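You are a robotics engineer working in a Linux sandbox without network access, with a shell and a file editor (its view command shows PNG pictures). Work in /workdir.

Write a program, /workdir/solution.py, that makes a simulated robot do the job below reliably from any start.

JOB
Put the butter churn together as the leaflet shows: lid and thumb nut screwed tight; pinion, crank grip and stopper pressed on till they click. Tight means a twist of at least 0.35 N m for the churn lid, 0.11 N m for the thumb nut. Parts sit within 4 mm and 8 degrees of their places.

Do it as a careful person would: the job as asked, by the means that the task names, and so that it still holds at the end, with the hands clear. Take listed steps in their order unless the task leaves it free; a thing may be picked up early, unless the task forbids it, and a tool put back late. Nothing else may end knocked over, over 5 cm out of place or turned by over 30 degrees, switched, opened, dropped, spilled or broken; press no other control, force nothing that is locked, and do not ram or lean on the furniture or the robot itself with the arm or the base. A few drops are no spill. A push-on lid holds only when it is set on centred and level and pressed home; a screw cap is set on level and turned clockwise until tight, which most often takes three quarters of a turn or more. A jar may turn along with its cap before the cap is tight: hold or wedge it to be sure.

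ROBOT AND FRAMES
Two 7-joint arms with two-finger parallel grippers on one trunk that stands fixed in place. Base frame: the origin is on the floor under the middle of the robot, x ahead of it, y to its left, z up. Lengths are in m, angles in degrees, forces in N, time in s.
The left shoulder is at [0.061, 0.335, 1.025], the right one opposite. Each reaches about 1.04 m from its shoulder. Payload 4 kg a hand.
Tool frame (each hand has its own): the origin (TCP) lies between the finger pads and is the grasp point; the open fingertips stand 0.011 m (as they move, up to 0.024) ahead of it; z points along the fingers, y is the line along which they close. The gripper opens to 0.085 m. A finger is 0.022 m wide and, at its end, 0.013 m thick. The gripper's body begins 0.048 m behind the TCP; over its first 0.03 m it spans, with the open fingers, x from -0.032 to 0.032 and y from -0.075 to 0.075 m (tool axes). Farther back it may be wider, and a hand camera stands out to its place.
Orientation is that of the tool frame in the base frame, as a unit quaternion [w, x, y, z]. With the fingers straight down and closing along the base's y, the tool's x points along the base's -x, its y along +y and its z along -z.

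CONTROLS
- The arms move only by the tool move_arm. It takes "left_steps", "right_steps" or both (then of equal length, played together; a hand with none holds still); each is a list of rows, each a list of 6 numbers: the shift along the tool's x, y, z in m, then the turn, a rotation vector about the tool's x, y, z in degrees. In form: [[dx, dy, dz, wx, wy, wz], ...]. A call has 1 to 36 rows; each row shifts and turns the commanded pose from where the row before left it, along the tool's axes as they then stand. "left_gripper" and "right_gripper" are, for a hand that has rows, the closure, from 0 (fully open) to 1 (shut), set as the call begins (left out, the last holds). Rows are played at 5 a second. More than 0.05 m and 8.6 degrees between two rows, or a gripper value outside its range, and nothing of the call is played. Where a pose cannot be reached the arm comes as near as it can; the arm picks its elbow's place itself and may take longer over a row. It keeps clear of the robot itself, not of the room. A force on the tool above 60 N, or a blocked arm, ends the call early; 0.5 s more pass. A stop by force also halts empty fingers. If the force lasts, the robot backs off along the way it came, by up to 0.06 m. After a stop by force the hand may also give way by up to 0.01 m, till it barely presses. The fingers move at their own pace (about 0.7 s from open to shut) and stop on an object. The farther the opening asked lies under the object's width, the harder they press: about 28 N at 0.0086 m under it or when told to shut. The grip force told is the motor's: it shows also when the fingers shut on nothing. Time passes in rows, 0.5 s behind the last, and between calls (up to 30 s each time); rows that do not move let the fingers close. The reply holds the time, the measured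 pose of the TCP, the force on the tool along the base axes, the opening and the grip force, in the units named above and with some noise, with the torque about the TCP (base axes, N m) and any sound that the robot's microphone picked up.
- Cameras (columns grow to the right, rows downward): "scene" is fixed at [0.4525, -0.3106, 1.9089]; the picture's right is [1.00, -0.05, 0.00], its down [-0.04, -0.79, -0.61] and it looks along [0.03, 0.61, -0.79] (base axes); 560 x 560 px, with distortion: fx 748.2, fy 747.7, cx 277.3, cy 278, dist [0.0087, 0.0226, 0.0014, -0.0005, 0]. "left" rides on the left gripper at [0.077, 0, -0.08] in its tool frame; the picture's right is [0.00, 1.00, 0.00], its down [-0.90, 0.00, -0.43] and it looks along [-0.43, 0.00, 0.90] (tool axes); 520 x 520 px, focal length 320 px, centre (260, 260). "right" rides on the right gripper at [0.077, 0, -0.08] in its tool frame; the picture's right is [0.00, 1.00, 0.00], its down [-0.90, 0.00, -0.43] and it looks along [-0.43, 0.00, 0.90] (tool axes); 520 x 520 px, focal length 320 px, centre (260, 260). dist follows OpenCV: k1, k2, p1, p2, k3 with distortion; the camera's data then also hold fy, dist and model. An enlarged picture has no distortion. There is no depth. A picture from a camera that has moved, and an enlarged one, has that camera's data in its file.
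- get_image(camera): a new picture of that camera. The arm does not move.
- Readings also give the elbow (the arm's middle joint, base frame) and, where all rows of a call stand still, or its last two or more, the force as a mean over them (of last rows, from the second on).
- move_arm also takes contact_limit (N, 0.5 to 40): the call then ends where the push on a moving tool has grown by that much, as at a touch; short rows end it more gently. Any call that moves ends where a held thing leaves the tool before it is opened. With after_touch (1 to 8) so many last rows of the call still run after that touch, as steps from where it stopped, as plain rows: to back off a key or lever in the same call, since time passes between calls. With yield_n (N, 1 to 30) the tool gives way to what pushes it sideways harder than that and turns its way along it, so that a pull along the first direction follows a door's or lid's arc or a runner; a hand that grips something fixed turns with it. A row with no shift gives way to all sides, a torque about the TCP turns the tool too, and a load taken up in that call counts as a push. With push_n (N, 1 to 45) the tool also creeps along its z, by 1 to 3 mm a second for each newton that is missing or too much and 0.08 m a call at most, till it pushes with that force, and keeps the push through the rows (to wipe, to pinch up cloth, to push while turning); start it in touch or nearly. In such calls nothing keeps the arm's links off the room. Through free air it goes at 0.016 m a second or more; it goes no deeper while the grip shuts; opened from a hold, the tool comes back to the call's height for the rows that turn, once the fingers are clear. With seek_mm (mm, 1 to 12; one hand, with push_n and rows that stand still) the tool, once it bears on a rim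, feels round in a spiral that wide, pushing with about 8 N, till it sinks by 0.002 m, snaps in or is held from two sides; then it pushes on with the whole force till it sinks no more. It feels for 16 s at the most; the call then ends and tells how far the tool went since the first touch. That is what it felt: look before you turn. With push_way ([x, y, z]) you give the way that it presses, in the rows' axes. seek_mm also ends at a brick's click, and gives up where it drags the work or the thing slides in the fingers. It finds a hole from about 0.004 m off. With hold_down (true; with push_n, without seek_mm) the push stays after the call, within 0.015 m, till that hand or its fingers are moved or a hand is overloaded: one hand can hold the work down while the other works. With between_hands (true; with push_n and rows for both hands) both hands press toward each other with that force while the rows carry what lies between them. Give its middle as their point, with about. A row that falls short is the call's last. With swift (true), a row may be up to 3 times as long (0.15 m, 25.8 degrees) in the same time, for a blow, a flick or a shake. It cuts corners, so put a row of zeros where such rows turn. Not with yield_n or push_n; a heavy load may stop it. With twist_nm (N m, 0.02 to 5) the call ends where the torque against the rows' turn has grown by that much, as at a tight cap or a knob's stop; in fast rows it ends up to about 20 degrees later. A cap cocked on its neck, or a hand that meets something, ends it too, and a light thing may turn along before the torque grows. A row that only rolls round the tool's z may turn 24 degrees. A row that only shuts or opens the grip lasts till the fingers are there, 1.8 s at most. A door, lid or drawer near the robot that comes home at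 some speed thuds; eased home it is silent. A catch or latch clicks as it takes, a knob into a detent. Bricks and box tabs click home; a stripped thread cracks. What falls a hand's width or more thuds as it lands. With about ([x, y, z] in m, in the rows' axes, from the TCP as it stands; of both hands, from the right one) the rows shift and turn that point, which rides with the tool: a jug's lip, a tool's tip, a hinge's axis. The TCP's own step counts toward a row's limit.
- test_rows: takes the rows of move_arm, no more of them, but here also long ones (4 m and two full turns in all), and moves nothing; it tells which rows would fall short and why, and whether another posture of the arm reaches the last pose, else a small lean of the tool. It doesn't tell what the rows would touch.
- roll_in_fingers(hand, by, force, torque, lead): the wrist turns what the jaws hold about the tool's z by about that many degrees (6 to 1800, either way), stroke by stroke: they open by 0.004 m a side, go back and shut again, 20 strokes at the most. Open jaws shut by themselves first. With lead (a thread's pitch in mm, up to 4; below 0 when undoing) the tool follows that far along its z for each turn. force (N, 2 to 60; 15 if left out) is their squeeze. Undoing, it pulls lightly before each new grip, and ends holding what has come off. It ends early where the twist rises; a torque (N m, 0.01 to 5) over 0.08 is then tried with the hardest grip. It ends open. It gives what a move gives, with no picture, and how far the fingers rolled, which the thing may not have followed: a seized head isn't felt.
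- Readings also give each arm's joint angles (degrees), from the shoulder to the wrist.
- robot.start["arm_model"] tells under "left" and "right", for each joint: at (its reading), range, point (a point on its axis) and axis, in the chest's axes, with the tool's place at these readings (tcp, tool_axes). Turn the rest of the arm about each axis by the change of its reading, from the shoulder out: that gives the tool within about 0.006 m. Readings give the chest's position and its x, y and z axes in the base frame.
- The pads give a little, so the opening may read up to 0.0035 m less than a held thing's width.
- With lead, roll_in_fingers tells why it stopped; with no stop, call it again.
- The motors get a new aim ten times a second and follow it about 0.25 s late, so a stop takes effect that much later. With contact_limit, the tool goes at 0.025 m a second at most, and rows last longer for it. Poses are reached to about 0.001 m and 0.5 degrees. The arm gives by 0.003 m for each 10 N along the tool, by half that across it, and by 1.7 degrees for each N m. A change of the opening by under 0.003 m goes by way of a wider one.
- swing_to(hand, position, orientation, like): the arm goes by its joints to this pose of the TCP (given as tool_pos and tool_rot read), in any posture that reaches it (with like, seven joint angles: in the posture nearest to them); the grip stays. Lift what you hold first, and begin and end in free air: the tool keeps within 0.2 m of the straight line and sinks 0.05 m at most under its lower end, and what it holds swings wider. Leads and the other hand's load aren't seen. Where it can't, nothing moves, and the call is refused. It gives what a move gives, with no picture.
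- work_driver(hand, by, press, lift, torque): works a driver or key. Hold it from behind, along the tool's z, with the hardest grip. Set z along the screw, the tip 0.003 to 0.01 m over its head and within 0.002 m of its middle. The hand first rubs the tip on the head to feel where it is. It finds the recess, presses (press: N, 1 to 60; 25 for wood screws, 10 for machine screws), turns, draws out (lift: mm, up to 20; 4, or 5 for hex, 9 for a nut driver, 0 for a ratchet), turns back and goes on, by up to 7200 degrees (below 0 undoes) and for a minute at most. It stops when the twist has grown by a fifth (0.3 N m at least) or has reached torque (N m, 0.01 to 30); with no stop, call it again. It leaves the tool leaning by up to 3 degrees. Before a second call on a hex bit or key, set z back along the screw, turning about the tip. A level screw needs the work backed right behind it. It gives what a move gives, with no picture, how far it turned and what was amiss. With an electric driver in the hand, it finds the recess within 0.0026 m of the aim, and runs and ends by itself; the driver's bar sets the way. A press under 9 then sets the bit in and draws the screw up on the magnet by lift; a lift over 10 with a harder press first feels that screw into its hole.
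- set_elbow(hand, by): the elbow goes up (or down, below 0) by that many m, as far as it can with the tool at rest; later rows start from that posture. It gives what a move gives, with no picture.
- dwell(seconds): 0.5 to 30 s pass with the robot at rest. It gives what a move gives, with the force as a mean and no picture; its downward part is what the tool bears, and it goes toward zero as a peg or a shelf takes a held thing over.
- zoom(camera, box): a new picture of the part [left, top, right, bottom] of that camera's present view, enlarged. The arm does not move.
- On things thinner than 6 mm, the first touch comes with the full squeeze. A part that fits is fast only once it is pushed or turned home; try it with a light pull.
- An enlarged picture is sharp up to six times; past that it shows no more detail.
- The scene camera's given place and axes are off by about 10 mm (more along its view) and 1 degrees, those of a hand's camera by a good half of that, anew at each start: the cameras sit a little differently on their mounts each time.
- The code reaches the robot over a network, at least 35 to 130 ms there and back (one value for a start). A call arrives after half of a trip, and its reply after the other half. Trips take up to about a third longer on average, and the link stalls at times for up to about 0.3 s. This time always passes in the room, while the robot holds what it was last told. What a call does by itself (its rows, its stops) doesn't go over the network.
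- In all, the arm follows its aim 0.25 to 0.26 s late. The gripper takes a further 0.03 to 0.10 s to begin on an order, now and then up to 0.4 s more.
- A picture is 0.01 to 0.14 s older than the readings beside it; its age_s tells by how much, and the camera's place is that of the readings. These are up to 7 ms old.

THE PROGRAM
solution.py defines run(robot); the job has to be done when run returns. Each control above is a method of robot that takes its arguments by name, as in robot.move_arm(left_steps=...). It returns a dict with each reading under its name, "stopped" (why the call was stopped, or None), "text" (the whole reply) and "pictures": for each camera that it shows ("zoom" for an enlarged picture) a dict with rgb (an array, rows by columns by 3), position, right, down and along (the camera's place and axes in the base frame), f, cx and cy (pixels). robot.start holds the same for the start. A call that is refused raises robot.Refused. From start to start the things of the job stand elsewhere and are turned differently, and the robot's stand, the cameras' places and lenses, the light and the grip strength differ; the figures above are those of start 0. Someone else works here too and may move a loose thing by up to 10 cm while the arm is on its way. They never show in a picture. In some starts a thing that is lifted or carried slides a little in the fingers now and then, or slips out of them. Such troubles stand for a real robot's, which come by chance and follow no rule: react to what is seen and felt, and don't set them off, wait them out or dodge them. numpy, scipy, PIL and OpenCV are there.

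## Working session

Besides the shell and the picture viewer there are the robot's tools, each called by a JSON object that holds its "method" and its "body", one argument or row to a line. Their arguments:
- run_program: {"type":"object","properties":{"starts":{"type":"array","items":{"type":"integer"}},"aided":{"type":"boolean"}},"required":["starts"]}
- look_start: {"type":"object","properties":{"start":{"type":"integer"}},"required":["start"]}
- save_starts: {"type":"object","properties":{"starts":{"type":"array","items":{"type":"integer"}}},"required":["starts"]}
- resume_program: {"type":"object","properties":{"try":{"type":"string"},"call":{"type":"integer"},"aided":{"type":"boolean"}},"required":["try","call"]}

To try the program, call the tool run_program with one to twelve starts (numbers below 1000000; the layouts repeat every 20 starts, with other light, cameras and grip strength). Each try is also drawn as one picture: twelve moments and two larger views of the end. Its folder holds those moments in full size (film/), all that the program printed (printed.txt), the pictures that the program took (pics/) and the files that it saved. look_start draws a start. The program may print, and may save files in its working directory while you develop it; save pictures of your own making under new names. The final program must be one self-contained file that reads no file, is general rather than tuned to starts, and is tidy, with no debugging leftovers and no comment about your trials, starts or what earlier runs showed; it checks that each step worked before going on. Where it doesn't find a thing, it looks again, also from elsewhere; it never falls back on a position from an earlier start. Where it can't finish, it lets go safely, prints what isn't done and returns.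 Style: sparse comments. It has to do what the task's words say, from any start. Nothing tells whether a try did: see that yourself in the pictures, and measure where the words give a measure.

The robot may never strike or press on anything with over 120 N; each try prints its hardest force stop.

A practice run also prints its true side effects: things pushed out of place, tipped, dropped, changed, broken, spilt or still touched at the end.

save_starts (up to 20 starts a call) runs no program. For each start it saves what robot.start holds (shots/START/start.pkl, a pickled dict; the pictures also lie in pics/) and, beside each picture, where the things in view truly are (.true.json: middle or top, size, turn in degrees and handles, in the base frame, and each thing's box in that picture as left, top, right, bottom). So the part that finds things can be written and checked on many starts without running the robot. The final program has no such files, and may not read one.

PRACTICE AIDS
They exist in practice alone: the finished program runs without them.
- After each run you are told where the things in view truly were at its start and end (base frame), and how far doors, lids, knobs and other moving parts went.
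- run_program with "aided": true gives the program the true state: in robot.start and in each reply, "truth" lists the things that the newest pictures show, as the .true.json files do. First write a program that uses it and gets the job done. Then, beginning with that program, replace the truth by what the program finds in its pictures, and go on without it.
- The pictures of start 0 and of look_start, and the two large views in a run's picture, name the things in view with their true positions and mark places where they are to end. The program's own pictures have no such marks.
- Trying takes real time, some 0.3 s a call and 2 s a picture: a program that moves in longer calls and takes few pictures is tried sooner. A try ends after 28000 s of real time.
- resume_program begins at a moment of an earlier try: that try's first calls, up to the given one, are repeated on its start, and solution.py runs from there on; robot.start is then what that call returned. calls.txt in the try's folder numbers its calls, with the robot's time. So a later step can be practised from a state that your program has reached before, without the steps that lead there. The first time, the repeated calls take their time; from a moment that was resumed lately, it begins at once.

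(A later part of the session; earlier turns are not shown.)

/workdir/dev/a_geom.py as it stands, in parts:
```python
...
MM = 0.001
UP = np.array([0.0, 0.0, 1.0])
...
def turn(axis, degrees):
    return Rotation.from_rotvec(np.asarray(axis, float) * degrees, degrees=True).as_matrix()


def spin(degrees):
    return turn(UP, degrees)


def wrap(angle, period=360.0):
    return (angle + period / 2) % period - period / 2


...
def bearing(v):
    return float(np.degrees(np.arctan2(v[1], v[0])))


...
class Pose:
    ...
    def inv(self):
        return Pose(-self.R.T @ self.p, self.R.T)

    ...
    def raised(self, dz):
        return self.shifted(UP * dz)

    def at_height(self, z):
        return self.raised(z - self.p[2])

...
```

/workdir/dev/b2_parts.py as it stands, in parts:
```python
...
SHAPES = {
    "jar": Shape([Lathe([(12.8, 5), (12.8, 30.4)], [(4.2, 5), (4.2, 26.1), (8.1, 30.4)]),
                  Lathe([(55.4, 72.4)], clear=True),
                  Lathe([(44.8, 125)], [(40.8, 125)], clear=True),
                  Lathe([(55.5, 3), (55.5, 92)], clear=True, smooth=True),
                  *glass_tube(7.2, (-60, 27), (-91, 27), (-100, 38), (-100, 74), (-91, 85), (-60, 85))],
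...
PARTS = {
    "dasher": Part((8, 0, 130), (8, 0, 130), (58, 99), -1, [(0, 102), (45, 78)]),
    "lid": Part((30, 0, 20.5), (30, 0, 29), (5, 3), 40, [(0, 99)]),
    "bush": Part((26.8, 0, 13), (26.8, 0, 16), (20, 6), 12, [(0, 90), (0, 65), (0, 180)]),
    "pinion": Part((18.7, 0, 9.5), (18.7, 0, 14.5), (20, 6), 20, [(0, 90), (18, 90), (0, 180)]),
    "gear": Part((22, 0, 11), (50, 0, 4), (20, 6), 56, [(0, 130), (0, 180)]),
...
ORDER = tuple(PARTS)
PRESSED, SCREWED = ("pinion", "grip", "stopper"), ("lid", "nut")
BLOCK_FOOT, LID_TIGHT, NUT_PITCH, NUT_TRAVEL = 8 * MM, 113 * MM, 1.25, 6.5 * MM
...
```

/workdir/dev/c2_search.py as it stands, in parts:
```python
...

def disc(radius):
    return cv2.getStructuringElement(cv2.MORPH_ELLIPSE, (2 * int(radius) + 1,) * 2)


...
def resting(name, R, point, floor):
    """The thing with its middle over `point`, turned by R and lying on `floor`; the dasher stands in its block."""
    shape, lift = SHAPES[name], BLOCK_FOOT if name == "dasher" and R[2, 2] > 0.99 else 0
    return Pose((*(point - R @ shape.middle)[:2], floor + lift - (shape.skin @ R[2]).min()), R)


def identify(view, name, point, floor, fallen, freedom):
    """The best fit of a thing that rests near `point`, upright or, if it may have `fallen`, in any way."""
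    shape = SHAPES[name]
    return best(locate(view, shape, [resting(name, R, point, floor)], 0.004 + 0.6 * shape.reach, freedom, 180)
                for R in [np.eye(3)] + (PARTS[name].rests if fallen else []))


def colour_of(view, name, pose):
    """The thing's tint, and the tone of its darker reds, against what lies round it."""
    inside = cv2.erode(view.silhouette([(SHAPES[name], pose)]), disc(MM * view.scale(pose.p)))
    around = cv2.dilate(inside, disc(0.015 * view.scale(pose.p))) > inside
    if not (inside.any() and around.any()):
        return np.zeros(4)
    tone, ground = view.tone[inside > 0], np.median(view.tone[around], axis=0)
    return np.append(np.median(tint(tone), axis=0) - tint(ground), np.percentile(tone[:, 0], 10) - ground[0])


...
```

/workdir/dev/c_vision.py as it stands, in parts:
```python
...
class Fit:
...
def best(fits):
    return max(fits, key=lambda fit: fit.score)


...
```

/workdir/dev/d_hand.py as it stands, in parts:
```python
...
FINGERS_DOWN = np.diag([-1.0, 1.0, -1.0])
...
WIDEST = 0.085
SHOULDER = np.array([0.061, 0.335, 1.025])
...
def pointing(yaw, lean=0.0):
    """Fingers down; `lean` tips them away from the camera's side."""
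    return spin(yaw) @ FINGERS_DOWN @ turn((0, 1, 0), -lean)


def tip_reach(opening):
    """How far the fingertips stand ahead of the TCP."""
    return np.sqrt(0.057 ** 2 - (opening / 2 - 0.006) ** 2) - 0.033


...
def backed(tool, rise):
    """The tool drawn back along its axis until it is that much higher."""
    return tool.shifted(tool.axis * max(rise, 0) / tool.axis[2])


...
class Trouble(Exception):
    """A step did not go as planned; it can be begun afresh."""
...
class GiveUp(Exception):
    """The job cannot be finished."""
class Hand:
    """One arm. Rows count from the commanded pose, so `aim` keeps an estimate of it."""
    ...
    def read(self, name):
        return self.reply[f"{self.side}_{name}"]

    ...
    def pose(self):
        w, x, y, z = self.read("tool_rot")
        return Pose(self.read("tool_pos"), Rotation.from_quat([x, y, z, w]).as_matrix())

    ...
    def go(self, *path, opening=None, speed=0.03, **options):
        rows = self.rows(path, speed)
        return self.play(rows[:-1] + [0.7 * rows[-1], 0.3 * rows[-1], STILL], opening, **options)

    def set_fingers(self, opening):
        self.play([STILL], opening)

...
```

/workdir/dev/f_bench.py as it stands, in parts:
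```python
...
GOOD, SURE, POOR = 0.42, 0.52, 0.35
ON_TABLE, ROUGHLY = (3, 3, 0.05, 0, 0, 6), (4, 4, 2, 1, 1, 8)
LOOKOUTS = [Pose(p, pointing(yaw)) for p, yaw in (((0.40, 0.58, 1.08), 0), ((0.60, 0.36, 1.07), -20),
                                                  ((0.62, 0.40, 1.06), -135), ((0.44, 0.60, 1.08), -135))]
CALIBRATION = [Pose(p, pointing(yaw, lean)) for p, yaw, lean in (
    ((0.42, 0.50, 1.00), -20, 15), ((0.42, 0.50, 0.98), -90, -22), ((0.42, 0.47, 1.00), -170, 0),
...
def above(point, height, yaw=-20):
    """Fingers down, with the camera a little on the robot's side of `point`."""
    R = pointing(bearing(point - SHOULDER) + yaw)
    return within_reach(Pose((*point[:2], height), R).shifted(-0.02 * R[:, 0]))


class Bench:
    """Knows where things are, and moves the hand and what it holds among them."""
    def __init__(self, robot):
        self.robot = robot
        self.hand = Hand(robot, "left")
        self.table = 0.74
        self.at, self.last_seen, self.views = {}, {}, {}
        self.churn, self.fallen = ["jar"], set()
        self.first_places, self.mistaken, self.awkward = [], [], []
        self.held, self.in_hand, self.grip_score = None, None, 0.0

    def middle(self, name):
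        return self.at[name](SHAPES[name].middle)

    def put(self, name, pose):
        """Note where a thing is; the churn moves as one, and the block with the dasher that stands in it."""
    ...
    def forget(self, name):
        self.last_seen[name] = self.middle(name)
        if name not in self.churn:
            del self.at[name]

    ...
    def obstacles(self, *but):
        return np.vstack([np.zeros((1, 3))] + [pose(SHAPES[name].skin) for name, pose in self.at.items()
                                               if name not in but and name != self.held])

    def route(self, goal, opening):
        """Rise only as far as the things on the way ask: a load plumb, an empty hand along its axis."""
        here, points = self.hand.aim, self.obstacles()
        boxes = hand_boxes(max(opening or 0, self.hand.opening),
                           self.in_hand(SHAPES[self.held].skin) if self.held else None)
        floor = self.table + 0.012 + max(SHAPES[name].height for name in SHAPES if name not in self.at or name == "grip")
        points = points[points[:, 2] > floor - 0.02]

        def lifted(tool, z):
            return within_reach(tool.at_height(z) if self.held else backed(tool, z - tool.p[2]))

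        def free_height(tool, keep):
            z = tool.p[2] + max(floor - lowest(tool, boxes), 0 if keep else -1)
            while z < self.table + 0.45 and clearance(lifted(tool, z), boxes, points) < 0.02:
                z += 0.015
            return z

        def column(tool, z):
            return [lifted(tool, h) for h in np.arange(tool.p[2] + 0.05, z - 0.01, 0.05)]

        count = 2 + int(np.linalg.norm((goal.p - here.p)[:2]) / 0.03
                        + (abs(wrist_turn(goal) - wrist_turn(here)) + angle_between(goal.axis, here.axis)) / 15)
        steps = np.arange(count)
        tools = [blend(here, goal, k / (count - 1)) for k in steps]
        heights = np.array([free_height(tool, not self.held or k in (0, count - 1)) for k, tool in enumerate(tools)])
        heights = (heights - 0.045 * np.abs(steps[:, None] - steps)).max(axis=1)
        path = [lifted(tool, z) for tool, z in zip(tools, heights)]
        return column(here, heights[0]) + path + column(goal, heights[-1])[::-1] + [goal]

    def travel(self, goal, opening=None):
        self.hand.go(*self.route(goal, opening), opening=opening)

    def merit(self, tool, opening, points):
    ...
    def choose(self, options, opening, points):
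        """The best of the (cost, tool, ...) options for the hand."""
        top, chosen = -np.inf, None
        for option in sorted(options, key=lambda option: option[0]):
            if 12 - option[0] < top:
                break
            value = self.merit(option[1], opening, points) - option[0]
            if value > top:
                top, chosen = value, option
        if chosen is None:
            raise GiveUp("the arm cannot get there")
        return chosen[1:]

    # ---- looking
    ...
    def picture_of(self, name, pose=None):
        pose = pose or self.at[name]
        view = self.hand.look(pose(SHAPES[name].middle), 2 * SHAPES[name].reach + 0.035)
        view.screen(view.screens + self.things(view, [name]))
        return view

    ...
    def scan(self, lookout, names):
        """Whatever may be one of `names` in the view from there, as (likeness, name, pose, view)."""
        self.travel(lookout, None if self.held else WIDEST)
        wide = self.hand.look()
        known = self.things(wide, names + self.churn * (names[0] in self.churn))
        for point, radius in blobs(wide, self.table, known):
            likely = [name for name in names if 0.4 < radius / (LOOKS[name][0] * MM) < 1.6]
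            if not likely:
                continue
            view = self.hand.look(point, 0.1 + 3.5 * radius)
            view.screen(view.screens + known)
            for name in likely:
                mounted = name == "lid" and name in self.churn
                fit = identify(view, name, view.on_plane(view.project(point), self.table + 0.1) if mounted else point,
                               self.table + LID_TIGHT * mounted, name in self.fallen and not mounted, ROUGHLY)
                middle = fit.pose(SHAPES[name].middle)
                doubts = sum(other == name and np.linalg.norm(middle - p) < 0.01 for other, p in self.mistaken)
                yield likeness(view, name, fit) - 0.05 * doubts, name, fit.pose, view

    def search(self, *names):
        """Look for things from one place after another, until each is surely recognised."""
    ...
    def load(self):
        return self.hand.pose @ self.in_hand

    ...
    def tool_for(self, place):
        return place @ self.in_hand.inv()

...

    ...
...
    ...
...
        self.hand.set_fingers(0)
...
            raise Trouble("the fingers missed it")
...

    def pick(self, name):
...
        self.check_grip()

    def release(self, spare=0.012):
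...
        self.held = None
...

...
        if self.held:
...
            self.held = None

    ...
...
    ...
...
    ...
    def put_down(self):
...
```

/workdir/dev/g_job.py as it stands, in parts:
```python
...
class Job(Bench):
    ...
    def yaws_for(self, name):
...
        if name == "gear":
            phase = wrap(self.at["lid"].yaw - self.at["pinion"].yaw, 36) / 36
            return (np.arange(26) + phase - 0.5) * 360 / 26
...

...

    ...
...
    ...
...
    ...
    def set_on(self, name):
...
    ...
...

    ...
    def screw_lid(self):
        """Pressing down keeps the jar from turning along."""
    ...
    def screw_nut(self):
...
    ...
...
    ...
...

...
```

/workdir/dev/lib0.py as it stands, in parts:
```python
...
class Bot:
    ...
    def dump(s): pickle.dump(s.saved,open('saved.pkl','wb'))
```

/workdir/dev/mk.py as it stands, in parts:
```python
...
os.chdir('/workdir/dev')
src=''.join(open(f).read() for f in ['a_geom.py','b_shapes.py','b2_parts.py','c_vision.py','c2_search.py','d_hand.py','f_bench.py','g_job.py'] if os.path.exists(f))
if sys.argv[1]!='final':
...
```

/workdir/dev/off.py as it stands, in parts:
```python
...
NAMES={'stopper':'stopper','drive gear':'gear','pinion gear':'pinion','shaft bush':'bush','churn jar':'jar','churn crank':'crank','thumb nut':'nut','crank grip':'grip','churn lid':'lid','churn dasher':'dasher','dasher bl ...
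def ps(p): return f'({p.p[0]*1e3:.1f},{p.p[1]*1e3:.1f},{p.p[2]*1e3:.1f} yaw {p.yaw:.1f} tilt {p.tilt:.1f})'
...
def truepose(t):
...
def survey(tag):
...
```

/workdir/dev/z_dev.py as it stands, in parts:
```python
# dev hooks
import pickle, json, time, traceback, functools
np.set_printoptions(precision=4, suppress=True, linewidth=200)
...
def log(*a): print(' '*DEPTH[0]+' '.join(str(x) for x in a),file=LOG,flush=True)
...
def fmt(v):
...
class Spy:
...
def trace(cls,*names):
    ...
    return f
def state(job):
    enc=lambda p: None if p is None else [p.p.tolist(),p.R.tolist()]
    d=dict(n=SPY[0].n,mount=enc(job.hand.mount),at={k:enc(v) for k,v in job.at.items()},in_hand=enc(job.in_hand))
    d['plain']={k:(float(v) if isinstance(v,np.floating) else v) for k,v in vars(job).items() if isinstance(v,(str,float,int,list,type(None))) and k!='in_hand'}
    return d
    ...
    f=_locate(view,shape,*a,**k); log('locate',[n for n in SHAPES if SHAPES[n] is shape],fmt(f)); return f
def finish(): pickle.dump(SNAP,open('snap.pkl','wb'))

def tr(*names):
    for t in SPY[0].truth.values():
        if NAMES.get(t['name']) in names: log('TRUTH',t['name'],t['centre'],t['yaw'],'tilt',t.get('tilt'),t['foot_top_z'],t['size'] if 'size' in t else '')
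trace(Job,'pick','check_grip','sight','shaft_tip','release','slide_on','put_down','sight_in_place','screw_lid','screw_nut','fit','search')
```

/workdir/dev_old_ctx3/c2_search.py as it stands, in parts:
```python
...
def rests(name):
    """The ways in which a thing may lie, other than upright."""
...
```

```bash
        if "jar" in missing:
            raise GiveUp("the jar is nowhere to be seen")
        self.calibrate()
        self.first_places = [self.middle(name) for name in self.at]

    def calibrate(self):
        """Find out how the camera sits on the hand, from views of the small parts from several sides."""
        sights = []
        for tool in CALIBRATION:
            self.travel(tool)
            shown = [name for name in ("bush", "gear", "pinion", "nut", "stopper", "crank")
                     if name in self.at and self.hand.shows(self.at[name].p)]
            for name in shown[:3]:
                guess = resting(name, spin(self.at[name].yaw), self.middle(name), self.table)
                fit = locate(self.picture_of(name), SHAPES[name], [guess], 0.018, (3, 3, 3, 0, 0, 6), 8)
                if fit.score > GOOD:
                    sights.append((name, fit))
        if len(sights) < 4:
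            raise GiveUp("too little is in view to measure the camera")
        for _ in range(2):
            self.hand.mount, self.table, places = solve_mount(sights, self.hand.mount)
            sights = [(name, refine([fit.matches[0][0]], SHAPES[name], Pose((*places[name], self.table), fit.pose.R),
                                    (2, 2, 0.01, 0, 0, 0), widths=(0.8, 0.4, 0.3))) for name, fit in sights]
            sights = [(name, fit) for name, fit in sights if fit.matches]
        for name, view in self.views.items():
            view.pose = view.told @ self.hand.mount
            guess = resting(name, spin(self.at[name].yaw), self.middle(name), self.table)
            self.put(name, locate(view, SHAPES[name], [guess], 0.018, ON_TABLE).pose)

    def check_grip(self):
        """Measure how the held part sits in the fingers; it may have slid or swung between them."""
        name, shape = self.held, SHAPES[self.held]
        if self.hand.opening < 0.002:
            raise Lost("the fingers are empty")
        view = self.picture_of(name, self.load)
        axes, guess, spun = view.tool.R, view.tool @ self.in_hand, 4 if shape.period else 0
        fit = refine([view], shape, guess, (1.5, 1, 1, 0.7, 2, spun), axes)
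        for swing, enough in ((30, self.grip_score - 0.08), (96, GOOD)):
            if fit.score < enough:
                starts = [slide(view, shape, guess.turned(turn(axes[:, 1], a), view.tool.p).shifted(axes[:, 2] * d),
                                0.012, axes) for a in range(-swing, swing + 1, 6) for d in np.arange(-0.004, 0.02, 0.004)]
                starts.sort(key=lambda start: -start.score)
                fit = best([fit] + [refine([view], shape, start.pose, (4, 1, 4, 1, 5, spun), axes,
                                           (1.5, 1, 0.8, 0.4, 0.3)) for start in starts[:4]])
        self.grip_score = fit.score
        if fit.score > POOR:
            self.in_hand = view.tool.inv() @ fit.pose

    # ---- picking up and putting down

    @property
    def load(self):
        return self.hand.pose @ self.in_hand

    @property
    def skew(self):
        return angle_between(self.in_hand.axis, -UP)

    def tool_for(self, place):
        return place @ self.in_hand.inv()

    def well_held(self):
        part = PARTS[self.held]
        off = self.in_hand.inv()(UP * tip_reach(part.width)) - part.tips
        return (self.grip_score > POOR and self.skew < part.skew and np.hypot(*off[:2]) < part.offset + 0.2 * MM * self.skew
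                and (-0.003 < off[2] < 0.007 or self.held == "dasher"))

    def upright_grasps(self, name):
        part, pose = PARTS[name], self.at[name]
        for yaw in (0, 180) if SHAPES[name].period == 360 else range(0, 360, 10):
            for lean in range(-32, 33, 8):
                R = pose.R @ pointing(yaw - pose.yaw * (SHAPES[name].period != 360), lean)
                tips = pose(part.tips + UP * 0.009 * abs(np.sin(np.radians(lean))))
                yield abs(lean) / 2 + 10 * (abs(lean) > part.skew), Pose(tips - R[:, 2] * tip_reach(part.width), R)

    def fallen_grasps(self, name):
        """The hand leans as far toward the part's top as it can, so as to lean the other way in standing it up."""
        part, pose = PARTS[name], self.at[name]
        boxes, skin = hand_boxes(part.waist_width), pose(SHAPES[name].skin)
        for top in range(0, 360, 15) if pose.tilt > 170 else [bearing(pose.axis)]:
            for yaw in (90, 270) if name == "crank" else (0, 180):
                for lean in range(-24, 72, 4):
                    R = turn(spin(top)[:, 1], lean) @ pointing(top + yaw)
                    tool = Pose(pose(part.waist) + R[:, 2] * (0.008 - tip_reach(part.waist_width)), R)
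                    tool = tool.raised(max(self.table + 0.0015 - lowest(tool, boxes[:2]), 0))
                    if lowest(tool, boxes[2:]) > self.table + 0.003 and clearance(tool, boxes[4:], skin) > -0.001:
                        yield (72 - lean) / 2, tool

    def take_hold(self, name):
        hand, part = self.hand, PARTS[name]
        for _ in range(3):
            upright = self.at[name].tilt < 30
            grasps, width = (self.upright_grasps, part.width) if upright else (self.fallen_grasps, part.waist_width)
            grasp, = self.choose(grasps(name), width + 0.022, self.obstacles(name))
            self.awkward.append(grasp)
            self.travel(backed(grasp, 0.06 * -grasp.axis[2]), width + 0.022)
            self.sight(name)
            nearest = min((tool for _, tool in grasps(name)), key=lambda tool: np.linalg.norm(tool.R - grasp.R),
                          default=Pose())
            if ((self.at[name].tilt < 30) == upright and np.linalg.norm(nearest.p - grasp.p) < 0.012
                    and np.linalg.norm(nearest.R - grasp.R) < 0.3):
                break
        else:
            raise Trouble("it does not stay in place")
        hand.go(backed(nearest, 0.04 * -grasp.axis[2]), contact_limit=6)
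        if hand.go(nearest, speed=0.005, contact_limit=6):
            raise Trouble("the fingers met something")
        self.close_on(name, width)
        self.awkward.pop()

    def close_on(self, name, width):
        self.hand.set_fingers(0)
        if abs(self.hand.opening - width) > 0.004:
            self.hand.set_fingers(max(width, self.hand.opening) + 0.02)
            raise Trouble("the fingers missed it")
        self.held, self.in_hand, self.grip_score = name, self.hand.pose.inv() @ self.at[name], SURE + 0.1

    def pick(self, name):
        self.take_hold(name)
        self.hand.go(self.hand.aim.raised(0.03), speed=0.015)
        self.check_grip()

    def release(self, spare=0.012):
        self.at[self.held] = self.load
        self.held = None
        self.hand.set_fingers(self.hand.opening + spare)

    def lose(self):
        if self.held:
            self.at[self.held] = self.load
            self.forget(self.held)
            self.fallen.add(self.held)
            self.held = None

    def lower(self, *places, force=6):
        """Carry the held part through `places` until it is stopped."""
        return self.hand.go(*(self.tool_for(place) for place in places), speed=0.005, contact_limit=force)

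    def free_spots(self):
        """Clear spots between the places where things stood at first, the best first."""
        area, points, here = outline_of(self.first_places), self.obstacles(), self.load.p
        radius = np.hypot(*(SHAPES[self.held].skin - SHAPES[self.held].middle)[:, :2].T).max()
        radius = SHAPES[self.held].reach if self.held == "dasher" else radius
        tall = np.minimum(0.4 * (points[:, 2] - self.table), 0.05)

        def worth(spot):
            room = (np.linalg.norm(points[:, :2] - spot[:2], axis=1) - tall).min() - radius
            return (3 * min(room, 0.015) + min(room, 0.06) + 0.6 * min(depth_in(area, spot), 0.05)
                    - 2 * max(abs(np.linalg.norm((spot - SHOULDER)[:2]) - 0.5) - 0.12, 0)
                    - 0.04 * np.linalg.norm((spot - here)[:2]))

        low, high = np.min(self.first_places, axis=0), np.max(self.first_places, axis=0)
        grid = [np.array([x, y, 0]) for x in np.arange(low[0], high[0], 0.02) for y in np.arange(low[1], high[1], 0.02)]
        spots = []
        for spot in sorted([s for s in grid + self.first_places if depth_in(area, s) > -MM], key=worth, reverse=True):
            if all(np.linalg.norm((spot - other)[:2]) > 0.06 for other in spots):
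                spots.append(spot)
        return [(100 * (worth(spots[0]) - worth(spot)), spot) for spot in spots[:3]]

    def places_on_table(self):
        """Upright if the hand can lean that far, else lying with its top toward the robot."""
        name, part, shape = self.held, PARTS[self.held], SHAPES[self.held]
        boxes = hand_boxes(self.hand.opening)
        hinge = hinge_between(-self.in_hand.R[2], UP)
        tilts = list(range(0, part.rights + 1, 4))
        if self.skew > 40 or not tilts:
            tilts += [part.lying + more for more in (0, 6, 12, 18)]
        for spot_cost, spot in self.free_spots():
            for tilt in tilts:
                for yaw in range(0, 360, 15):
                    R = spin(yaw) @ turn(hinge, tilt)
                    place = Pose((*(spot - R @ shape.middle)[:2], self.table - (shape.skin @ R[2]).min()), R)
                    drop = max(self.table + 0.002 - lowest(self.tool_for(place), boxes), 0)
                    cost = tilt / 2 if tilt <= part.rights else (
                        40 + (tilt - part.lying) / 2 + abs(wrap(bearing(R[:, 2]) - bearing(SHOULDER - spot))) / 6)
                    if drop < 0.014:
                        yield spot_cost + cost + 1.5 * drop / MM, self.tool_for(place.raised(drop)), place.raised(drop)

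    def put_down(self):
        name = self.held
        tool, place = self.choose(self.places_on_table(), self.hand.opening + 0.02, self.obstacles())
        self.awkward.append(tool)
        self.travel(tool.raised(0.04))
        self.lower(place.raised(-0.002), force=3)
        self.release(0.02)
        self.awkward.pop()
        if place.tilt > 2 or self.grip_score < GOOD:
            self.fallen.add(name)
        upright = place.tilt <= PARTS[name].rights + 0.1
        R = turn(hinge_between(place.axis, UP), place.tilt) @ place.R if upright else place.R
        self.at[name] = resting(name, R, place(SHAPES[name].middle), self.table)


E
cat > dev/g_job.py <<'E'
# ----------------------------------------------------------------- the job

class Job(Bench):

    def seat(self, name):
        host, place, _ = SEATS[name]
        return self.at[host] @ Pose(np.multiply(place, MM))

    def yaws_for(self, name):
        """The lid and the crank are to end pointing away from the handle, the gear's teeth between the pinion's."""
        if name == "gear":
            phase = wrap(self.at["lid"].yaw - self.at["pinion"].yaw, 36) / 36
            return (np.arange(26) + phase - 0.5) * 360 / 26
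        return {"lid": [-6], "crank": [18]}.get(name, range(0, 360, 10))

    def on_seat(self, name):
        off = self.seat(name).inv() @ self.at[name]
        room = SEATS[name][2] * MM * (name in PRESSED) + 0.0025
        turned = abs(wrap(off.yaw - self.yaws_for(name)[0])) > 15 and name == "crank"
        return np.hypot(*off.p[:2]) < 0.003 and -0.009 < off.p[2] < room and off.tilt < 9 and not turned

    # ---- looking at the churn

    def sight_churn(self, name, swing):
        fit = locate(self.picture_of(name), SHAPES[name], [self.at[name]], 0.012, ON_TABLE, swing)
        if fit.score < GOOD:
            self.forget(name)
            self.search(name)
            self.at[name] = Pose(self.at[name].p, spin(self.at[name].yaw))
            self.put(name, self.at[name].at_height(self.table + LID_TIGHT * (name == "lid")))
            raise Trouble("the churn is not where it was")
        self.put(name, fit.pose)

    def shaft_tip(self):
        """The dasher leans a little in its bearing."""
        view, shape, foot = self.picture_of("dasher"), SHAPES["dasher"], self.seat("dasher").p
        guess = Pose(foot, spin(self.at["dasher"].yaw))
        leaning = [guess.turned(turn(spin(b)[:, 0], a), foot) for a in (0.7, 1.4) for b in range(0, 360, 45)]
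        fit = best(refine([view], shape, pose, (0.3, 0.3, 0.3, 0.7, 0.7, 8), hinge=(0, 0, 0.012))
                   for pose in [guess] + leaning)
        self.at["dasher"] = fit.pose
        return fit.pose(UP * shape.height)

    def sight_on_seat(self, name, heights=(0,), swing=180):
        """The best fit of a part on its seat, or that much above it."""
        seat = self.seat(name)
        if name in self.at:
            seat = Pose(seat.p, spin(self.at[name].yaw))
        view, guesses = self.picture_of(name, seat), [seat.raised(h) for h in heights]
        if name == "crank":
            droop = turn((0, 1, 0), 1.5 if "nut" in self.churn else 5)
            guesses, swing = [seat @ Pose(R=spin(a) @ droop) for a in np.arange(-swing, swing + 1, 2)], 0
        return locate(view, SHAPES[name], guesses, 0.002, (1, 1, 1, 1, 1, 5), swing)

    def find(self, name):
        """A part that fell near the churn may have landed on its seat."""
        seat = self.seat(name)
        near = name in self.last_seen and np.linalg.norm((self.last_seen[name] - seat.p)[:2]) < 0.04
        if near:
            self.travel(above(seat.p, self.table + 0.25), WIDEST)
            fit = self.sight_on_seat(name, np.arange(0, SEATS[name][2] * (name in PRESSED) + 1, 3) * MM)
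            if fit.score > SURE + 0.05:
                self.at[name] = fit.pose
                return
        if self.search(name):
            self.last_seen[name] = seat.p
            raise Trouble("it is nowhere to be seen")

    # ---- fitting

    def hover(self, place, host):
        """Bring the held part near `place`, with the camera on the churn, and sight that."""
        top = max(self.at[name](SHAPES[name].skin)[:, 2].max() for name in self.churn)
        tool = self.tool_for(place.at_height(top + 0.025))
        camera, target = tool @ CAMERA, self.middle(host)
        ray = camera.R @ [0, -0.47 if self.held == "lid" else -0.33, 1]
        self.travel(within_reach(tool.shifted(target - camera.p - ray * (target - camera.p)[2] / ray[2])))
        self.sight_churn(host, 0 if self.held == "lid" else 10)

    def set_on(self, name):
        """Slide the held part onto its seat."""
        hand = self.hand
        places = [(yaw, self.seat(name) @ Pose(R=spin(yaw))) for yaw in self.yaws_for(name)]
        _, yaw, place = self.choose([(0, self.tool_for(place), yaw, place) for yaw, place in places],
                                    hand.opening + 0.012, self.obstacles())
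        self.hover(place, "lid" if "lid" in self.churn else "jar")
        if name == "grip":
            self.at["crank"] = self.sight_on_seat("crank", swing=10).pose
        seat = self.seat(name) @ Pose(R=spin(yaw))
        over = seat.shifted(seat.axis * SEATS[name][2] * MM)
        if name in ("lid", "bush"):
            over.p[:2] = self.shaft_tip()[:2]
        self.check_grip()
        if not self.well_held():
            raise Trouble("it has slid in the fingers")
        hand.heard = ""
        self.awkward.append(self.tool_for(seat))
        self.travel(self.tool_for(over.raised(0.115 if name == "dasher" else 0.035)))
        if self.lower(over.raised(0.02 if name == "lid" else 0.006)) or not self.slide_on(seat, over):
            raise Trouble("it does not go on")

    def slide_on(self, seat, over):
        """Lower the held part from `over`; whether it came to bear on its seat."""
        hand, sought = self.hand, False
        for _ in range(6):
            entering = self.load.p[2] > over.p[2] - 0.005 > seat.p[2]
            self.lower(*[over.raised(-0.007)] * int(entering), seat.raised(-0.002))
            before = self.load.p[2]
            hand.press(7)
            height = self.load.p[2]
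            if "snap" in hand.heard or height < seat.p[2] + 0.002:
                return height > seat.p[2] - 0.004
            if height > before - 0.001:
                if height < over.p[2] - 0.004 or sought:
                    return self.held in PRESSED and height < over.p[2] - 0.004
                hand.press(8, seek_mm=3)
                sought = True
        return False

    def press_home(self):
        for force in (7, 10, 14, 20):
            if "snap" not in self.hand.heard:
                self.hand.press(force)
        if "snap" not in self.hand.heard:
            raise Trouble("it does not click")
        self.release()

    def regrip_lid(self):
        hand = self.hand
        grasp = hand.pose.turned(spin(180), self.load.p)
        self.release(0.016)
        hand.go(hand.pose.raised(0.085))
        hand.go(*(blend(hand.aim, grasp.raised(0.085), s) for s in (1 / 3, 2 / 3, 1)))
        hand.lift_elbow()
        hand.go(grasp.raised(0.05), speed=0.015)
        hand.go(grasp, speed=0.005, contact_limit=6)
        self.close_on("lid", PARTS["lid"].width)

    def screw_lid(self):
        """Pressing down keeps the jar from turning along."""
        hand, seat, snug, strained = self.hand, self.seat("lid"), False, 0
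        for _ in range(40):
            room = wrist_turn(hand.aim) + 275
            if room < 5:
                self.regrip_lid()
            elif not snug:
                snug = hand.press(14, hand.clockwise(room, seat.p, 8), twist_nm=0.17)
            else:
                hand.press(25 if strained < 8 else 35, hand.clockwise(4.5, seat.p, 1.5) + [STILL] * 3)
                strained += 1
                if hand.read("wrist_torque")[2] > 0.5:
                    break
        else:
            raise GiveUp("the lid does not get tight")
        if seat.p[2] - self.load.p[2] < 0.004:
            raise GiveUp("the lid binds on its thread")
        self.release(0.016)
        self.at["lid"] = Pose(self.at["jar"].p + UP * LID_TIGHT, spin(self.at["lid"].yaw))
        self.churn.append("lid")
        self.travel(Pose(self.at["lid"].p + UP * 0.15, pointing(self.at["jar"].yaw)))
        hand.lift_elbow()
        self.at["lid"] = locate(self.picture_of("lid"), SHAPES["lid"], [self.at["lid"]], 0.012, ON_TABLE, 40).pose

    def screw_nut(self):
        """Spin it down, then tighten it while pressing down, which keeps the jar from turning along."""
        hand, seat = self.hand, self.seat("nut")
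        for _ in range(8):
            snug = hand.note(self.robot.roll_in_fingers(hand=hand.side, by=1800, force=20, torque=0.07, lead=NUT_PITCH))
            hand.aim = hand.pose
            if snug:
                back = np.clip(-150 - wrist_turn(hand.aim), 0, None)
                hand.go(*(hand.aim.turned(spin(back * s), hand.aim.p) for s in (0.5, 1)))
                hand.set_fingers(0)
                if hand.press(7, hand.clockwise(52, hand.aim.p, 1.5), twist_nm=0.16):
                    break
        else:
            raise GiveUp("the nut does not get tight")
        if seat.p[2] - self.load.p[2] < NUT_TRAVEL - 0.0025:
            raise GiveUp("the nut binds on its thread")
        self.release()
        self.churn.append("nut")
        self.at["nut"] = Pose(seat.p - UP * NUT_TRAVEL, self.at["nut"].R)
        hand.go(hand.pose.raised(0.06), speed=0.02)
        self.at["crank"] = Pose(self.at["crank"].p, spin(self.at["lid"].yaw))
        self.at["crank"] = self.sight_on_seat("crank", swing=40).pose

    def fasten(self, name):
        """Make the part on its seat fast, let go of it and see that it stays there."""
        if name in PRESSED + SCREWED and not self.held:
            self.take_hold(name)
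            self.hand.heard = ""
        if name in SCREWED:
            return self.screw_lid() if name == "lid" else self.screw_nut()
        if name in PRESSED:
            self.press_home()
        elif self.held:
            self.release(0.022 if name == "dasher" else 0.012)
        else:
            return self.churn.append(name)
        self.hand.go(backed(self.hand.pose, 0.06), speed=0.02)
        fit = self.sight_on_seat(name, swing=20)
        self.at[name] = fit.pose
        if name not in PRESSED and not (fit.score > POOR and self.on_seat(name)):
            self.forget(name)
            self.fallen.add(name)
            raise Trouble("it did not stay on its seat")
        self.churn.append(name)

    def advance(self, name):
        """Do what comes next for this part."""
        if self.held and self.well_held():
            self.set_on(name)
            self.fasten(name)
        elif self.held:
            self.put_down()
        elif name not in self.at:
            self.find(name)
        elif self.on_seat(name):
            self.fasten(name)
        else:
            self.pick(name)

    def fit(self, name):
        troubles = []
        for _ in range(40):
            if name in self.churn or len(troubles) > 9:
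                break
            try:
                self.advance(name)
            except (Trouble, self.robot.Refused) as trouble:
                troubles.append(str(trouble))
                if isinstance(trouble, Lost):
                    self.lose()
        if name not in self.churn:
            raise GiveUp(troubles[-1] if troubles else "it cannot be grasped squarely")

    def begin(self):
        Hand(self.robot, "right").go(Pose((0.28, -0.1, 1.15), pointing(0)))
        self.survey()
        self.travel(above(self.at["jar"].p, self.table + 0.28))
        self.sight_churn("jar", 180)

    def withdraw(self):
        """Put down what is held and take the hand clear."""
        for _ in range(4):
            try:
                if self.held:
                    self.put_down()
                return self.travel(Pose((0.33, 0.42, 1.1), pointing(0)), WIDEST)
            except Lost:
                self.lose()
            except (Trouble, GiveUp, self.robot.Refused) as trouble:
                print("Withdrawing:", trouble)


def run(robot):
    job = Job(robot)
    try:
        job.begin()
        for name in ORDER:
            job.fit(name)
    except (Trouble, GiveUp, robot.Refused) as reason:
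        print(f"Stopped: {reason}. Not fitted:", ", ".join(name for name in ORDER if name not in job.churn))
    else:
        print("The churn is put together.")
    job.withdraw()
E
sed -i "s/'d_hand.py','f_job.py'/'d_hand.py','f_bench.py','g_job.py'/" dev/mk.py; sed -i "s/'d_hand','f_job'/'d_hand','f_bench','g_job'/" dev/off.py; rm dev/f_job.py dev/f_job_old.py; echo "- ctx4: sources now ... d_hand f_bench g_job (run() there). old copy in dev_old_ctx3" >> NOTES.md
```

```text
(no output)
```

```bash
cd /workdir && cat > dev/ed.py <<'E'
def sub(path, old, new):
    path='/workdir/dev/'+path
    s=open(path).read(); assert s.count(old)==1,(path,old[:70],s.count(old)); open(path,'w').write(s.replace(old,new))
def between(path, a, b, new):
    path='/workdir/dev/'+path
    s=open(path).read(); i=s.index(a); j=s.index(b,i) if b else len(s); open(path,'w').write(s[:i]+new+s[j:])
E
python3 - <<'E'
exec(open('/workdir/dev/ed.py').read())
F,G,C='f_bench.py','g_job.py','c2_search.py'
sub(F,'''ON_TABLE, ROUGHLY = (3, 3, 0.05, 0, 0, 6), (4, 4, 2, 1, 1, 8)
''','')
sub(C,'''def disc(radius):''','''ON_TABLE, ROUGHLY = (3, 3, 0.05, 0, 0, 6), (4, 4, 2, 1, 1, 8)


def disc(radius):''')
between(C,'def identify(','def colour_of','''def identify(view, name, point, floor, fallen, freedom):
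    """The best fit of a thing that rests near `point`, upright or, if it may have `fallen`, in any way."""
    shape = SHAPES[name]
    ways = [(np.eye(3), freedom)] + [(R, ROUGHLY) for R in (PARTS[name].rests if fallen else ())]
    return best(locate(view, shape, [resting(name, R, point, floor)], 0.004 + 0.6 * shape.reach, play, 180)
                for R, play in ways)


''')
sub(F,'''        self.first_places, self.mistaken, self.awkward = [], [], []
        self.held, self.in_hand, self.grip_score = None, None, 0.0
''','''        self.first_places, self.mistaken, self.awkward, self.chosen = [], [], [], Pose()
        self.held, self.in_hand, self.grip_score, self.seated = None, None, 0.0, False
''')
sub(F,'''        floor = self.table + 0.012 + max(SHAPES[name].height for name in SHAPES if name not in self.at or name == "grip")
''','''        floor = self.table + 0.012 + max([0.044] + [SHAPES[name].height for name in SHAPES if name not in self.at])
''')
sub(F,'''        return column(here, heights[0]) + path + column(goal, heights[-1])[::-1] + [goal]

    def travel(self, goal, opening=None):
        self.hand.go(*self.route(goal, opening), opening=opening)
''','''        return column(here, heights[0]) + path[:1], path[1:] + column(goal, heights[-1])[::-1] + [goal]

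    def travel(self, goal, opening=None):
        rise, onward = self.route(goal, opening)
        if rise[-1].p[2] < self.hand.aim.p[2] + 0.002:
            rise = []
        if opening and rise:
            self.hand.go(*rise)
        self.hand.go(*([] if opening else rise), *onward, opening=opening)
''')
sub(F,'''        return chosen[1:]
''','''        self.chosen = chosen[1]
        return chosen[1:]
''')
sub(F,'''name in self.fallen and not mounted, ROUGHLY)''','''name in self.fallen and not mounted,
                               ON_TABLE if self.first_places else ROUGHLY)''')
sub(F,'''            self.awkward.append(grasp)
''','')
sub(F,'''        self.close_on(name, width)
        self.awkward.pop()
''','''        self.close_on(name, width)
''')
sub(F,'''        self.awkward.append(tool)
''','')
sub(F,'''        self.awkward.pop()
''','')
sub(F,'''        self.held = None
        self.hand.set_fingers(self.hand.opening + spare)''','''        self.held, self.seated = None, False
        self.hand.set_fingers(self.hand.opening + spare)''')
sub(F,'''            self.fallen.add(self.held)
            self.held = None''','''            self.fallen.add(self.held)
            self.held, self.seated = None, False''')
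between(F,'    def well_held','    def upright_grasps','''    def well_held(self):
        part = PARTS[self.held]
        off = self.in_hand.inv()(UP * tip_reach(part.width)) - part.tips
        centred = np.hypot(*off[:2]) < part.offset + 0.2 * MM * self.skew and -0.003 < off[2] < 0.007
        return self.skew < part.skew and (self.held == "dasher" or centred and self.grip_score > POOR)

''')
sub(F,'''        for spot_cost, spot in self.free_spots():
''','''        if name == "dasher" and self.skew < part.skew:
            places = [self.at["block"] @ Pose(UP * BLOCK_FOOT, spin(yaw)) for yaw in range(0, 360, 15)]
            yield from ((0, self.tool_for(place), place) for place in places)
        for spot_cost, spot in self.free_spots():
''')
sub(F,'''        upright = place.tilt <= PARTS[name].rights + 0.1
''','''        upright = place.tilt < max(PARTS[name].rights, 0) + 1
''')
between(G,'    def on_seat','    # ---- looking at the churn','''    def on_seat(self, name):
        off = self.seat(name).inv() @ self.at[name]
        low, high = -0.009 if name in SCREWED else -0.004, 0.006 if name in PRESSED else 0.003
        turned = name == "crank" and abs(wrap(off.yaw - self.yaws_for(name)[0])) > 15
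        return np.hypot(*off.p[:2]) < 0.003 and low < off.p[2] < high and off.tilt < 9 and not turned

''')
sub(G,'''            self.at[name] = Pose(self.at[name].p, spin(self.at[name].yaw))
            self.put(name, self.at[name].at_height(self.table + LID_TIGHT * (name == "lid")))
''','')
between(G,'    def sight_on_seat','    # ---- fitting','''    def sight_on_seat(self, name, swing, heights=(0,)):
        """The best fit of a part on its seat, or that much above it; the crank droops on its post."""
        seat = self.seat(name)
        if name in self.at:
            seat = seat @ Pose(R=spin(self.at[name].yaw - seat.yaw))
        view, guesses = self.picture_of(name, seat), [seat.raised(h) for h in heights]
        if name == "crank":
            droop = turn((0, 1, 0), 1.5 if "nut" in self.churn else 5)
            guesses, swing = [seat @ Pose(R=spin(a) @ droop) for a in np.arange(-swing, swing + 1, 2)], 0
        return locate(view, SHAPES[name], guesses, 0.003, (1, 1, 1.5, 0.5, 0.5, 5), swing)

    def find(self, name):
        """A part that fell near the churn may have landed on its seat."""
        seat, fit = self.seat(name), Fit(None, 0.0)
        if np.linalg.norm((self.last_seen.get(name, SHOULDER) - seat.p)[:2]) < 0.05:
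            self.travel(above(seat.p, self.table + 0.28), WIDEST)
            fit = self.sight_on_seat(name, 180, (0, 0.003) if name in PRESSED else (0,))
        if fit.score > 0.75 or self.search(name):
            if fit.score < GOOD:
                self.last_seen[name] = seat.p
                raise Trouble("it is nowhere to be seen")
            self.at[name] = fit.pose

''')
sub(G,'self.sight_on_seat("crank", swing=10)','self.sight_on_seat("crank", 10)')
sub(G,'''        self.awkward.append(self.tool_for(seat))
''','')
sub(G,'''            raise Trouble("it does not go on")
''','''            raise Trouble("it does not go on")
        self.seated = True
''')
sub(G,'''        if "snap" not in self.hand.heard:
            raise Trouble("it does not click")
        self.release()
''','''        self.release()
        if "snap" not in self.hand.heard:
            raise Trouble("it does not click")
''')
sub(G,'''        self.close_on("lid", PARTS["lid"].width)
''','''        self.close_on("lid", PARTS["lid"].width)
        self.seated = True
''')
between(G,'        if seat.p[2] - self.load.p[2] < NUT_TRAVEL','    def fasten','''        self.release()
        hand.go(hand.pose.raised(0.06), speed=0.02)
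        self.at["nut"] = self.sight_on_seat("nut", 180, (-NUT_TRAVEL, -NUT_TRAVEL / 2, 0)).pose
        if seat.p[2] - self.at["nut"].p[2] < NUT_TRAVEL / 2:
            raise GiveUp("the nut binds on its thread")
        self.churn.append("nut")
        self.at["crank"] = self.sight_on_seat("crank", 50).pose

''')
between(G,'    def fasten','    def withdraw','''    def fasten(self, name):
        """Make the part on its seat fast, let go of it and see that it stays there."""
        if not self.held and name in PRESSED + SCREWED:
            self.take_hold(name)
            self.hand.heard, self.seated = "", True
        if name in SCREWED:
            return self.screw_lid() if name == "lid" else self.screw_nut()
        if self.held:
            self.press_home() if name in PRESSED else self.release(0.022 if name == "dasher" else 0.012)
            self.hand.go(backed(self.hand.pose, 0.06), speed=0.02)
            fit = self.sight_on_seat(name, 20)
            self.at[name] = fit.pose
            if name not in PRESSED and not (fit.score > POOR and self.on_seat(name)):
                self.forget(name)
                self.fallen.add(name)
                raise Trouble("it did not stay on its seat")
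        self.churn.append(name)

    def advance(self, name):
        """Do what comes next for this part."""
        if name not in self.at:
            self.find(name)
        elif self.seated or not self.held and self.on_seat(name):
            self.fasten(name)
        elif not self.held:
            self.pick(name)
        elif self.well_held():
            self.set_on(name)
        else:
            self.put_down()

    def look_round(self):
        self.survey()
        self.travel(above(self.at["jar"].p, self.table + 0.28))
        self.sight_churn("jar", 180)
        self.surveyed = True

    def persist(self, step, done):
        troubles = []
        for _ in range(40):
            if done() or len(troubles) > 9:
                break
            try:
                step()
            except (Trouble, self.robot.Refused) as trouble:
                troubles.append(str(trouble))
                self.awkward.append(self.chosen)
                if isinstance(trouble, Lost):
                    self.lose()
        if not done():
            raise GiveUp(troubles[-1] if troubles else "it cannot be grasped squarely")

    def assemble(self):
        Hand(self.robot, "right").go(Pose((0.28, -0.1, 1.15), pointing(0)))
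        self.persist(self.look_round, lambda: self.surveyed)
        for name in ORDER:
            self.persist(lambda: self.advance(name), lambda: name in self.churn)

''')
sub(G,'''class Job(Bench):

''','''class Job(Bench):
    surveyed = False

''')
sub(G,'''pointing(0)), WIDEST)
            except''','''pointing(0)))
            except''')
sub(G,'''        job.begin()
        for name in ORDER:
            job.fit(name)
''','''        job.assemble()
''')
s=open('/workdir/dev/z_dev.py').read()
i=s.index('def state(job)'); 
s=s[:i]+'''def finish(): pickle.dump(SNAP,open('snap.pkl','wb'))
def tr(*names):
    for t in SPY[0].truth.values():
        if NAMES.get(t['name']) in names: log('TRUTH',t['name'],t['centre'],t['yaw'],'tilt',t.get('tilt'),t['foot_top_z'])
_locate=locate
def locate(view,shape,*a,**k):
    f=_locate(view,shape,*a,**k)
    if sys._getframe(1).f_code.co_name not in ('<genexpr>','calibrate'): log('locate',[n for n in SHAPES if SHAPES[n] is shape][0],fmt(f))
    return f
_scan=Bench.scan
def scan(self,*a):
    r=list(_scan(self,*a)); log('scan',*[f'{n}:{s:.2f}@{p(SHAPES[n].middle)[0]*1e3:.0f},{p(SHAPES[n].middle)[1]*1e3:.0f},t{p.tilt:.0f}#{v.n}' for s,n,p,v in r if s>0.25]); return r
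Bench.scan=scan
def after(name,g):
    f=getattr(Job,name)
    def h(self,*a,**k):
        try: return f(self,*a,**k)
        finally: g(self,*a)
    setattr(Job,name,h)
def report(job,*names):
    for n in names:
        if n in job.at: log('AT',n,ps(job.at[n]),'mid',job.middle(n))
        tr(n)
def cal(job):
    json.dump(dict(mount=[job.hand.mount.p.tolist(),job.hand.mount.R.tolist()]),open('state_cal.json','w')); log('table',job.table)
    T={NAMES[k]:truepose(t) for k,t in SPY[0].truth.items() if k in NAMES}
    log('SURVEY',*[f'{n}:{np.linalg.norm(p.p-T[n].p)*1e3:.1f}'+(f'/{wrap(p.yaw-T[n].yaw):.0f}' if SHAPES[n].period==360 else '') for n,p in job.at.items() if n in T])
after('sight',report); after('search',lambda j,*n: len(n)==1 and report(j,*n)); after('calibrate',cal); after('fasten',lambda j,n: tr(n,'jar',*['crank']*(n in('nut','grip'))))
after('check_grip',lambda j: j.held and log('grip',j.held,f's={j.grip_score:.2f} skew {j.skew:.1f}',ps(Pose(R=FINGERS_DOWN)@j.in_hand),j.well_held()))
trace(Job,'pick','set_on','fasten','put_down','find','search','slide_on','shaft_tip','withdraw')
_advance=Job.advance
def advance(self,name):
    try: _advance(self,name)
    except Exception as e: EVENTS.append(f'{name}@{SPY[0].n}:{type(e).__name__[0]} {str(e)[:28]}'); raise
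Job.advance=advance; EVENTS=[]
_run=run
def run(robot):
    robot=Spy(robot)
    try: _run(robot)
    except Exception: traceback.print_exc(); log(traceback.format_exc())
    finally: finish(); print(*EVENTS,sep='; '); log('EVENTS',*EVENTS)
'''
s=s.replace('import pickle, json,','import sys, pickle, json,')
open('/workdir/dev/z_dev.py','w').write(s)
open('/workdir/dev/e0.py','w').write('')
E
dev/mk.py e0.py && cat > dev/t16.py <<'E'
exec(open('/workdir/dev/off.py').read())
# offline check of planners on a true layout
T=json.load(open('/workdir/shots/%s/pics/000_scene.true.json'%sys.argv[1])); T=T if isinstance(T,list) else T['things']
class R: start=dict(left_tool_pos=[.4,.5,1.1],left_tool_rot=[0,0,1,0],left_opening=0.085); Refused=KeyError
j=Job(R); j.at={NAMES[t['name']]:truepose(t) for t in T if t['name'] in NAMES}; j.first_places=[j.middle(n) for n in j.at]
def setpose(t,w):
    x,y,z,q=Rotation.from_matrix(t.R).as_quat(); j.hand.reply=dict(left_tool_pos=t.p,left_tool_rot=[q,x,y,z],left_opening=w); j.hand.aim=t
for n in ORDER:
    part=PARTS[n]; p0=j.at[n]; out=[]
    for R0 in [np.eye(3)]+part.rests:
        for yaw in (0,90,180,270) if R0[2,2]<.99 and R0[2,2]>-.99 else (0,):
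            j.at[n]=p0 if R0[2,2]>.99 else resting(n,spin(yaw)@R0,np.array([.42,.47,0]) if n in('dasher','lid') else p0(SHAPES[n].middle),.74); s=f'{j.at[n].tilt:.0f}/{yaw}:'
            t0=time.time()
            for k in range(4):
                up=j.at[n].tilt<30; w=part.width if up else part.waist_width
                try:
                    g,=j.choose((j.upright_grasps if up else j.fallen_grasps)(n),w+.022,j.obstacles(n))
                    setpose(g,w); j.held=n; j.in_hand=g.inv()@j.at[n]; j.grip_score=.7
                    s+=f' L{180-g.tilt:.0f}s{j.skew:.0f}'
                    if j.well_held(): s+='OK'; break
                    t,pl=j.choose(j.places_on_table(),w+.02,j.obstacles()); j.route(t.raised(.04),None)
                    s+=f'>t{pl.tilt:.0f}L{180-t.tilt:.0f}d{(pl(SHAPES[n].skin)[:,2].min()-.74)*1e3:.0f}'
                    Rr=np.eye(3) if pl.tilt<part.rights+1 else spin(bearing(pl.axis))@part.rests[0]
                    j.at[n]=resting(n,Rr,pl(SHAPES[n].middle),.74)
                except GiveUp as e: s+=' X'; break
                finally: j.held=None
            out.append(s+f' ({time.time()-t0:.0f}s)')
    j.at[n]=p0; print(n,' | '.join(out))
E
OMP_NUM_THREADS=1 python3 dev/t16.py 1
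```

```text
dasher 0/0: L0s0OK (0s) | 102/0: L20s122>t102L20d0 L24s78>t102L24d0 L24s78>t102L24d0 L24s78>t102L24d0 (1s) | 102/90: L40s62>t102L40d1 L20s82>t102L20d0 L24s78>t102L24d0 L24s78>t102L24d0 (2s) | 102/180: L12s90>t102L12d0 L24s78>t102L24d0 L24s78>t102L24d0 L24s78>t102L24d0 (1s) | 102/270: L32s70>t102L32d1 L32s70>t102L32d1 L32s70>t102L32d1 L32s70>t102L32d1 (1s) | 78/0: L16s94>t102L8d0 L24s78>t102L24d0 L24s78>t102L24d0 L24s78>t102L24d0 (1s) | 78/90: L12s90>t102L12d0 L12s90>t102L12d0 L24s78>t102L24d0 L24s78>t102L24d0 (1s) | 78/180: L12s66>t102L36d0 L36s66>t102L36d1 L36s66>t102L36d1 L36s66>t102L36d1 (1s) | 78/270: L32s46OK (0s)
lid 0/0: L0s0OK (0s) | 99/0: L0s99>t99L0d0 L40s59>t16L43d0 L0s0OK (2s) | 99/90: L4s103>t40L63d0 L0s0OK (1s) | 99/180: L24s75>t12L63d0 L0s0OK (1s) | 99/270: L44s55>t12L43d0 L0s0OK (1s)
bush 0/0: L8s8OK (0s) | 90/0: L12s102>t90L12d0 L36s54>t12L42d0 L0s0OK (1s) | 90/90: L24s114>t90L24d0 L40s50>t12L38d0 L0s0OK (1s) | 90/180: L20s70>t90L20d0 L40s50>t12L38d0 L0s0OK (2s) | 90/270: L32s58>t90L32d1 L36s54>t12L42d0 L0s0OK (1s) | 65/0: L12s77>t90L13d0 L36s54>t12L42d0 L0s0OK (1s) | 65/90: L24s89>t90L1d0 L40s50>t12L38d0 L0s0OK (2s) | 65/180: L20s45>t12L33d0 L0s0OK (1s) | 65/270: L32s33>t4L29d0 L0s0OK (1s) | 180/0: L40s140>t108L32d0 L32s58>t90L32d1 L40s50>t12L38d0 L0s0OK (3s)
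pinion 0/0: L0s0OK (0s) | 90/0: L8s82>t90L8d0 L36s54>t12L42d0 L0s0OK (2s) | 90/90: L36s54>t16L38d0 L0s0OK (1s) | 90/180: L16s74>t20L54d0 L0s0OK (1s) | 90/270: L52s38>t8L30d0 L0s0OK (1s) | 90/0: L8s82>t90L8d0 L24s66>t90L24d1 L36s54>t12L42d0 L0s0OK (2s) | 90/90: L36s54>t0L54d1 L0s0OK (1s) | 90/180: L16s74>t20L54d0 L0s0OK (1s) | 90/270: L52s38>t8L30d0 L0s0OK (1s) | 180/0: L52s128>t108L20d0 L40s50>t12L38d0 L0s0OK (3s)
gear 0/0: L0s0OK (0s) | 130/0: L36s94>t52L42d0 L0s0OK (1s) | 130/90: L12s118>t130L12d0 L24s106>t56L50d0 L0s0OK (1s) | 130/180: L12s118>t130L12d0 L24s106>t56L50d0 L0s0OK (1s) | 130/270: L32s98>t56L42d0 L0s0OK (1s) | 180/0: L48s132>t130L2d0 L40s90>t48L42d0 L0s0OK (3s)
crank 0/0: L0s0OK (0s) | 90/0: L36s54>t36L18d0 L0s0OK (1s) | 90/90: L32s58>t36L22d1 L0s0OK (1s) | 90/180: L32s58>t36L22d1 L0s0OK (1s) | 90/270: L8s82>t44L38d8 L0s0OK (1s) | 90/0: L36s54>t36L18d0 L0s0OK (1s) | 90/90: L32s58>t36L22d1 L0s0OK (1s) | 90/180: L32s58>t36L22d1 L0s0OK (1s) | 90/270: L8s82>t44L38d8 L0s0OK (1s)
nut 0/0: L0s0OK (0s) | 90/0: L16s74>t16L58d4 L0s0OK (1s) | 90/90: L24s66>t16L50d0 L0s0OK (1s) | 90/180: L36s54>t12L42d0 L0s0OK (1s) | 90/270: L8s82>t90L8d0 L36s54>t12L42d0 L0s0OK (1s) | 90/0: L16s74>t16L58d4 L0s0OK (0s) | 90/90: L24s66>t16L50d0 L0s0OK (1s) | 90/180: L36s54>t12L42d0 L0s0OK (1s) | 90/270: L8s82>t90L8d0 L36s54>t12L42d0 L0s0OK (1s) | 180/0: L32s148>t108L40d0 L8s82>t90L8d0 L36s54>t12L42d0 L0s0OK (2s)
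grip 0/0: L8s8OK (0s) | 84/0: L8s92>t84L8d0 L40s44>t4L40d0 L0s0OK (1s) | 84/90: X (0s) | 84/180: L36s48>t8L40d0 L0s0OK (1s) | 84/270: X (0s) | 180/0: L44s136>t102L34d0 L4s88>t84L4d0 L40s44>t4L40d0 L0s0OK (2s)
stopper 0/0: L0s0OK (0s) | 90/0: L12s102>t90L12d1 L36s54>t90L36d1 L36s54>t90L36d1 L36s54>t90L36d1 (1s) | 90/90: L8s82>t90L8d1 L40s50>t8L42d0 L0s0OK (1s) | 90/180: L12s78>t90L12d1 L40s50>t8L42d0 L0s0OK (1s) | 90/270: L8s98>t90L8d0 L36s54>t90L36d1 L36s54>t90L36d1 L36s54>t90L36d1 (1s) | 180/0: L8s172 X (1s)
```

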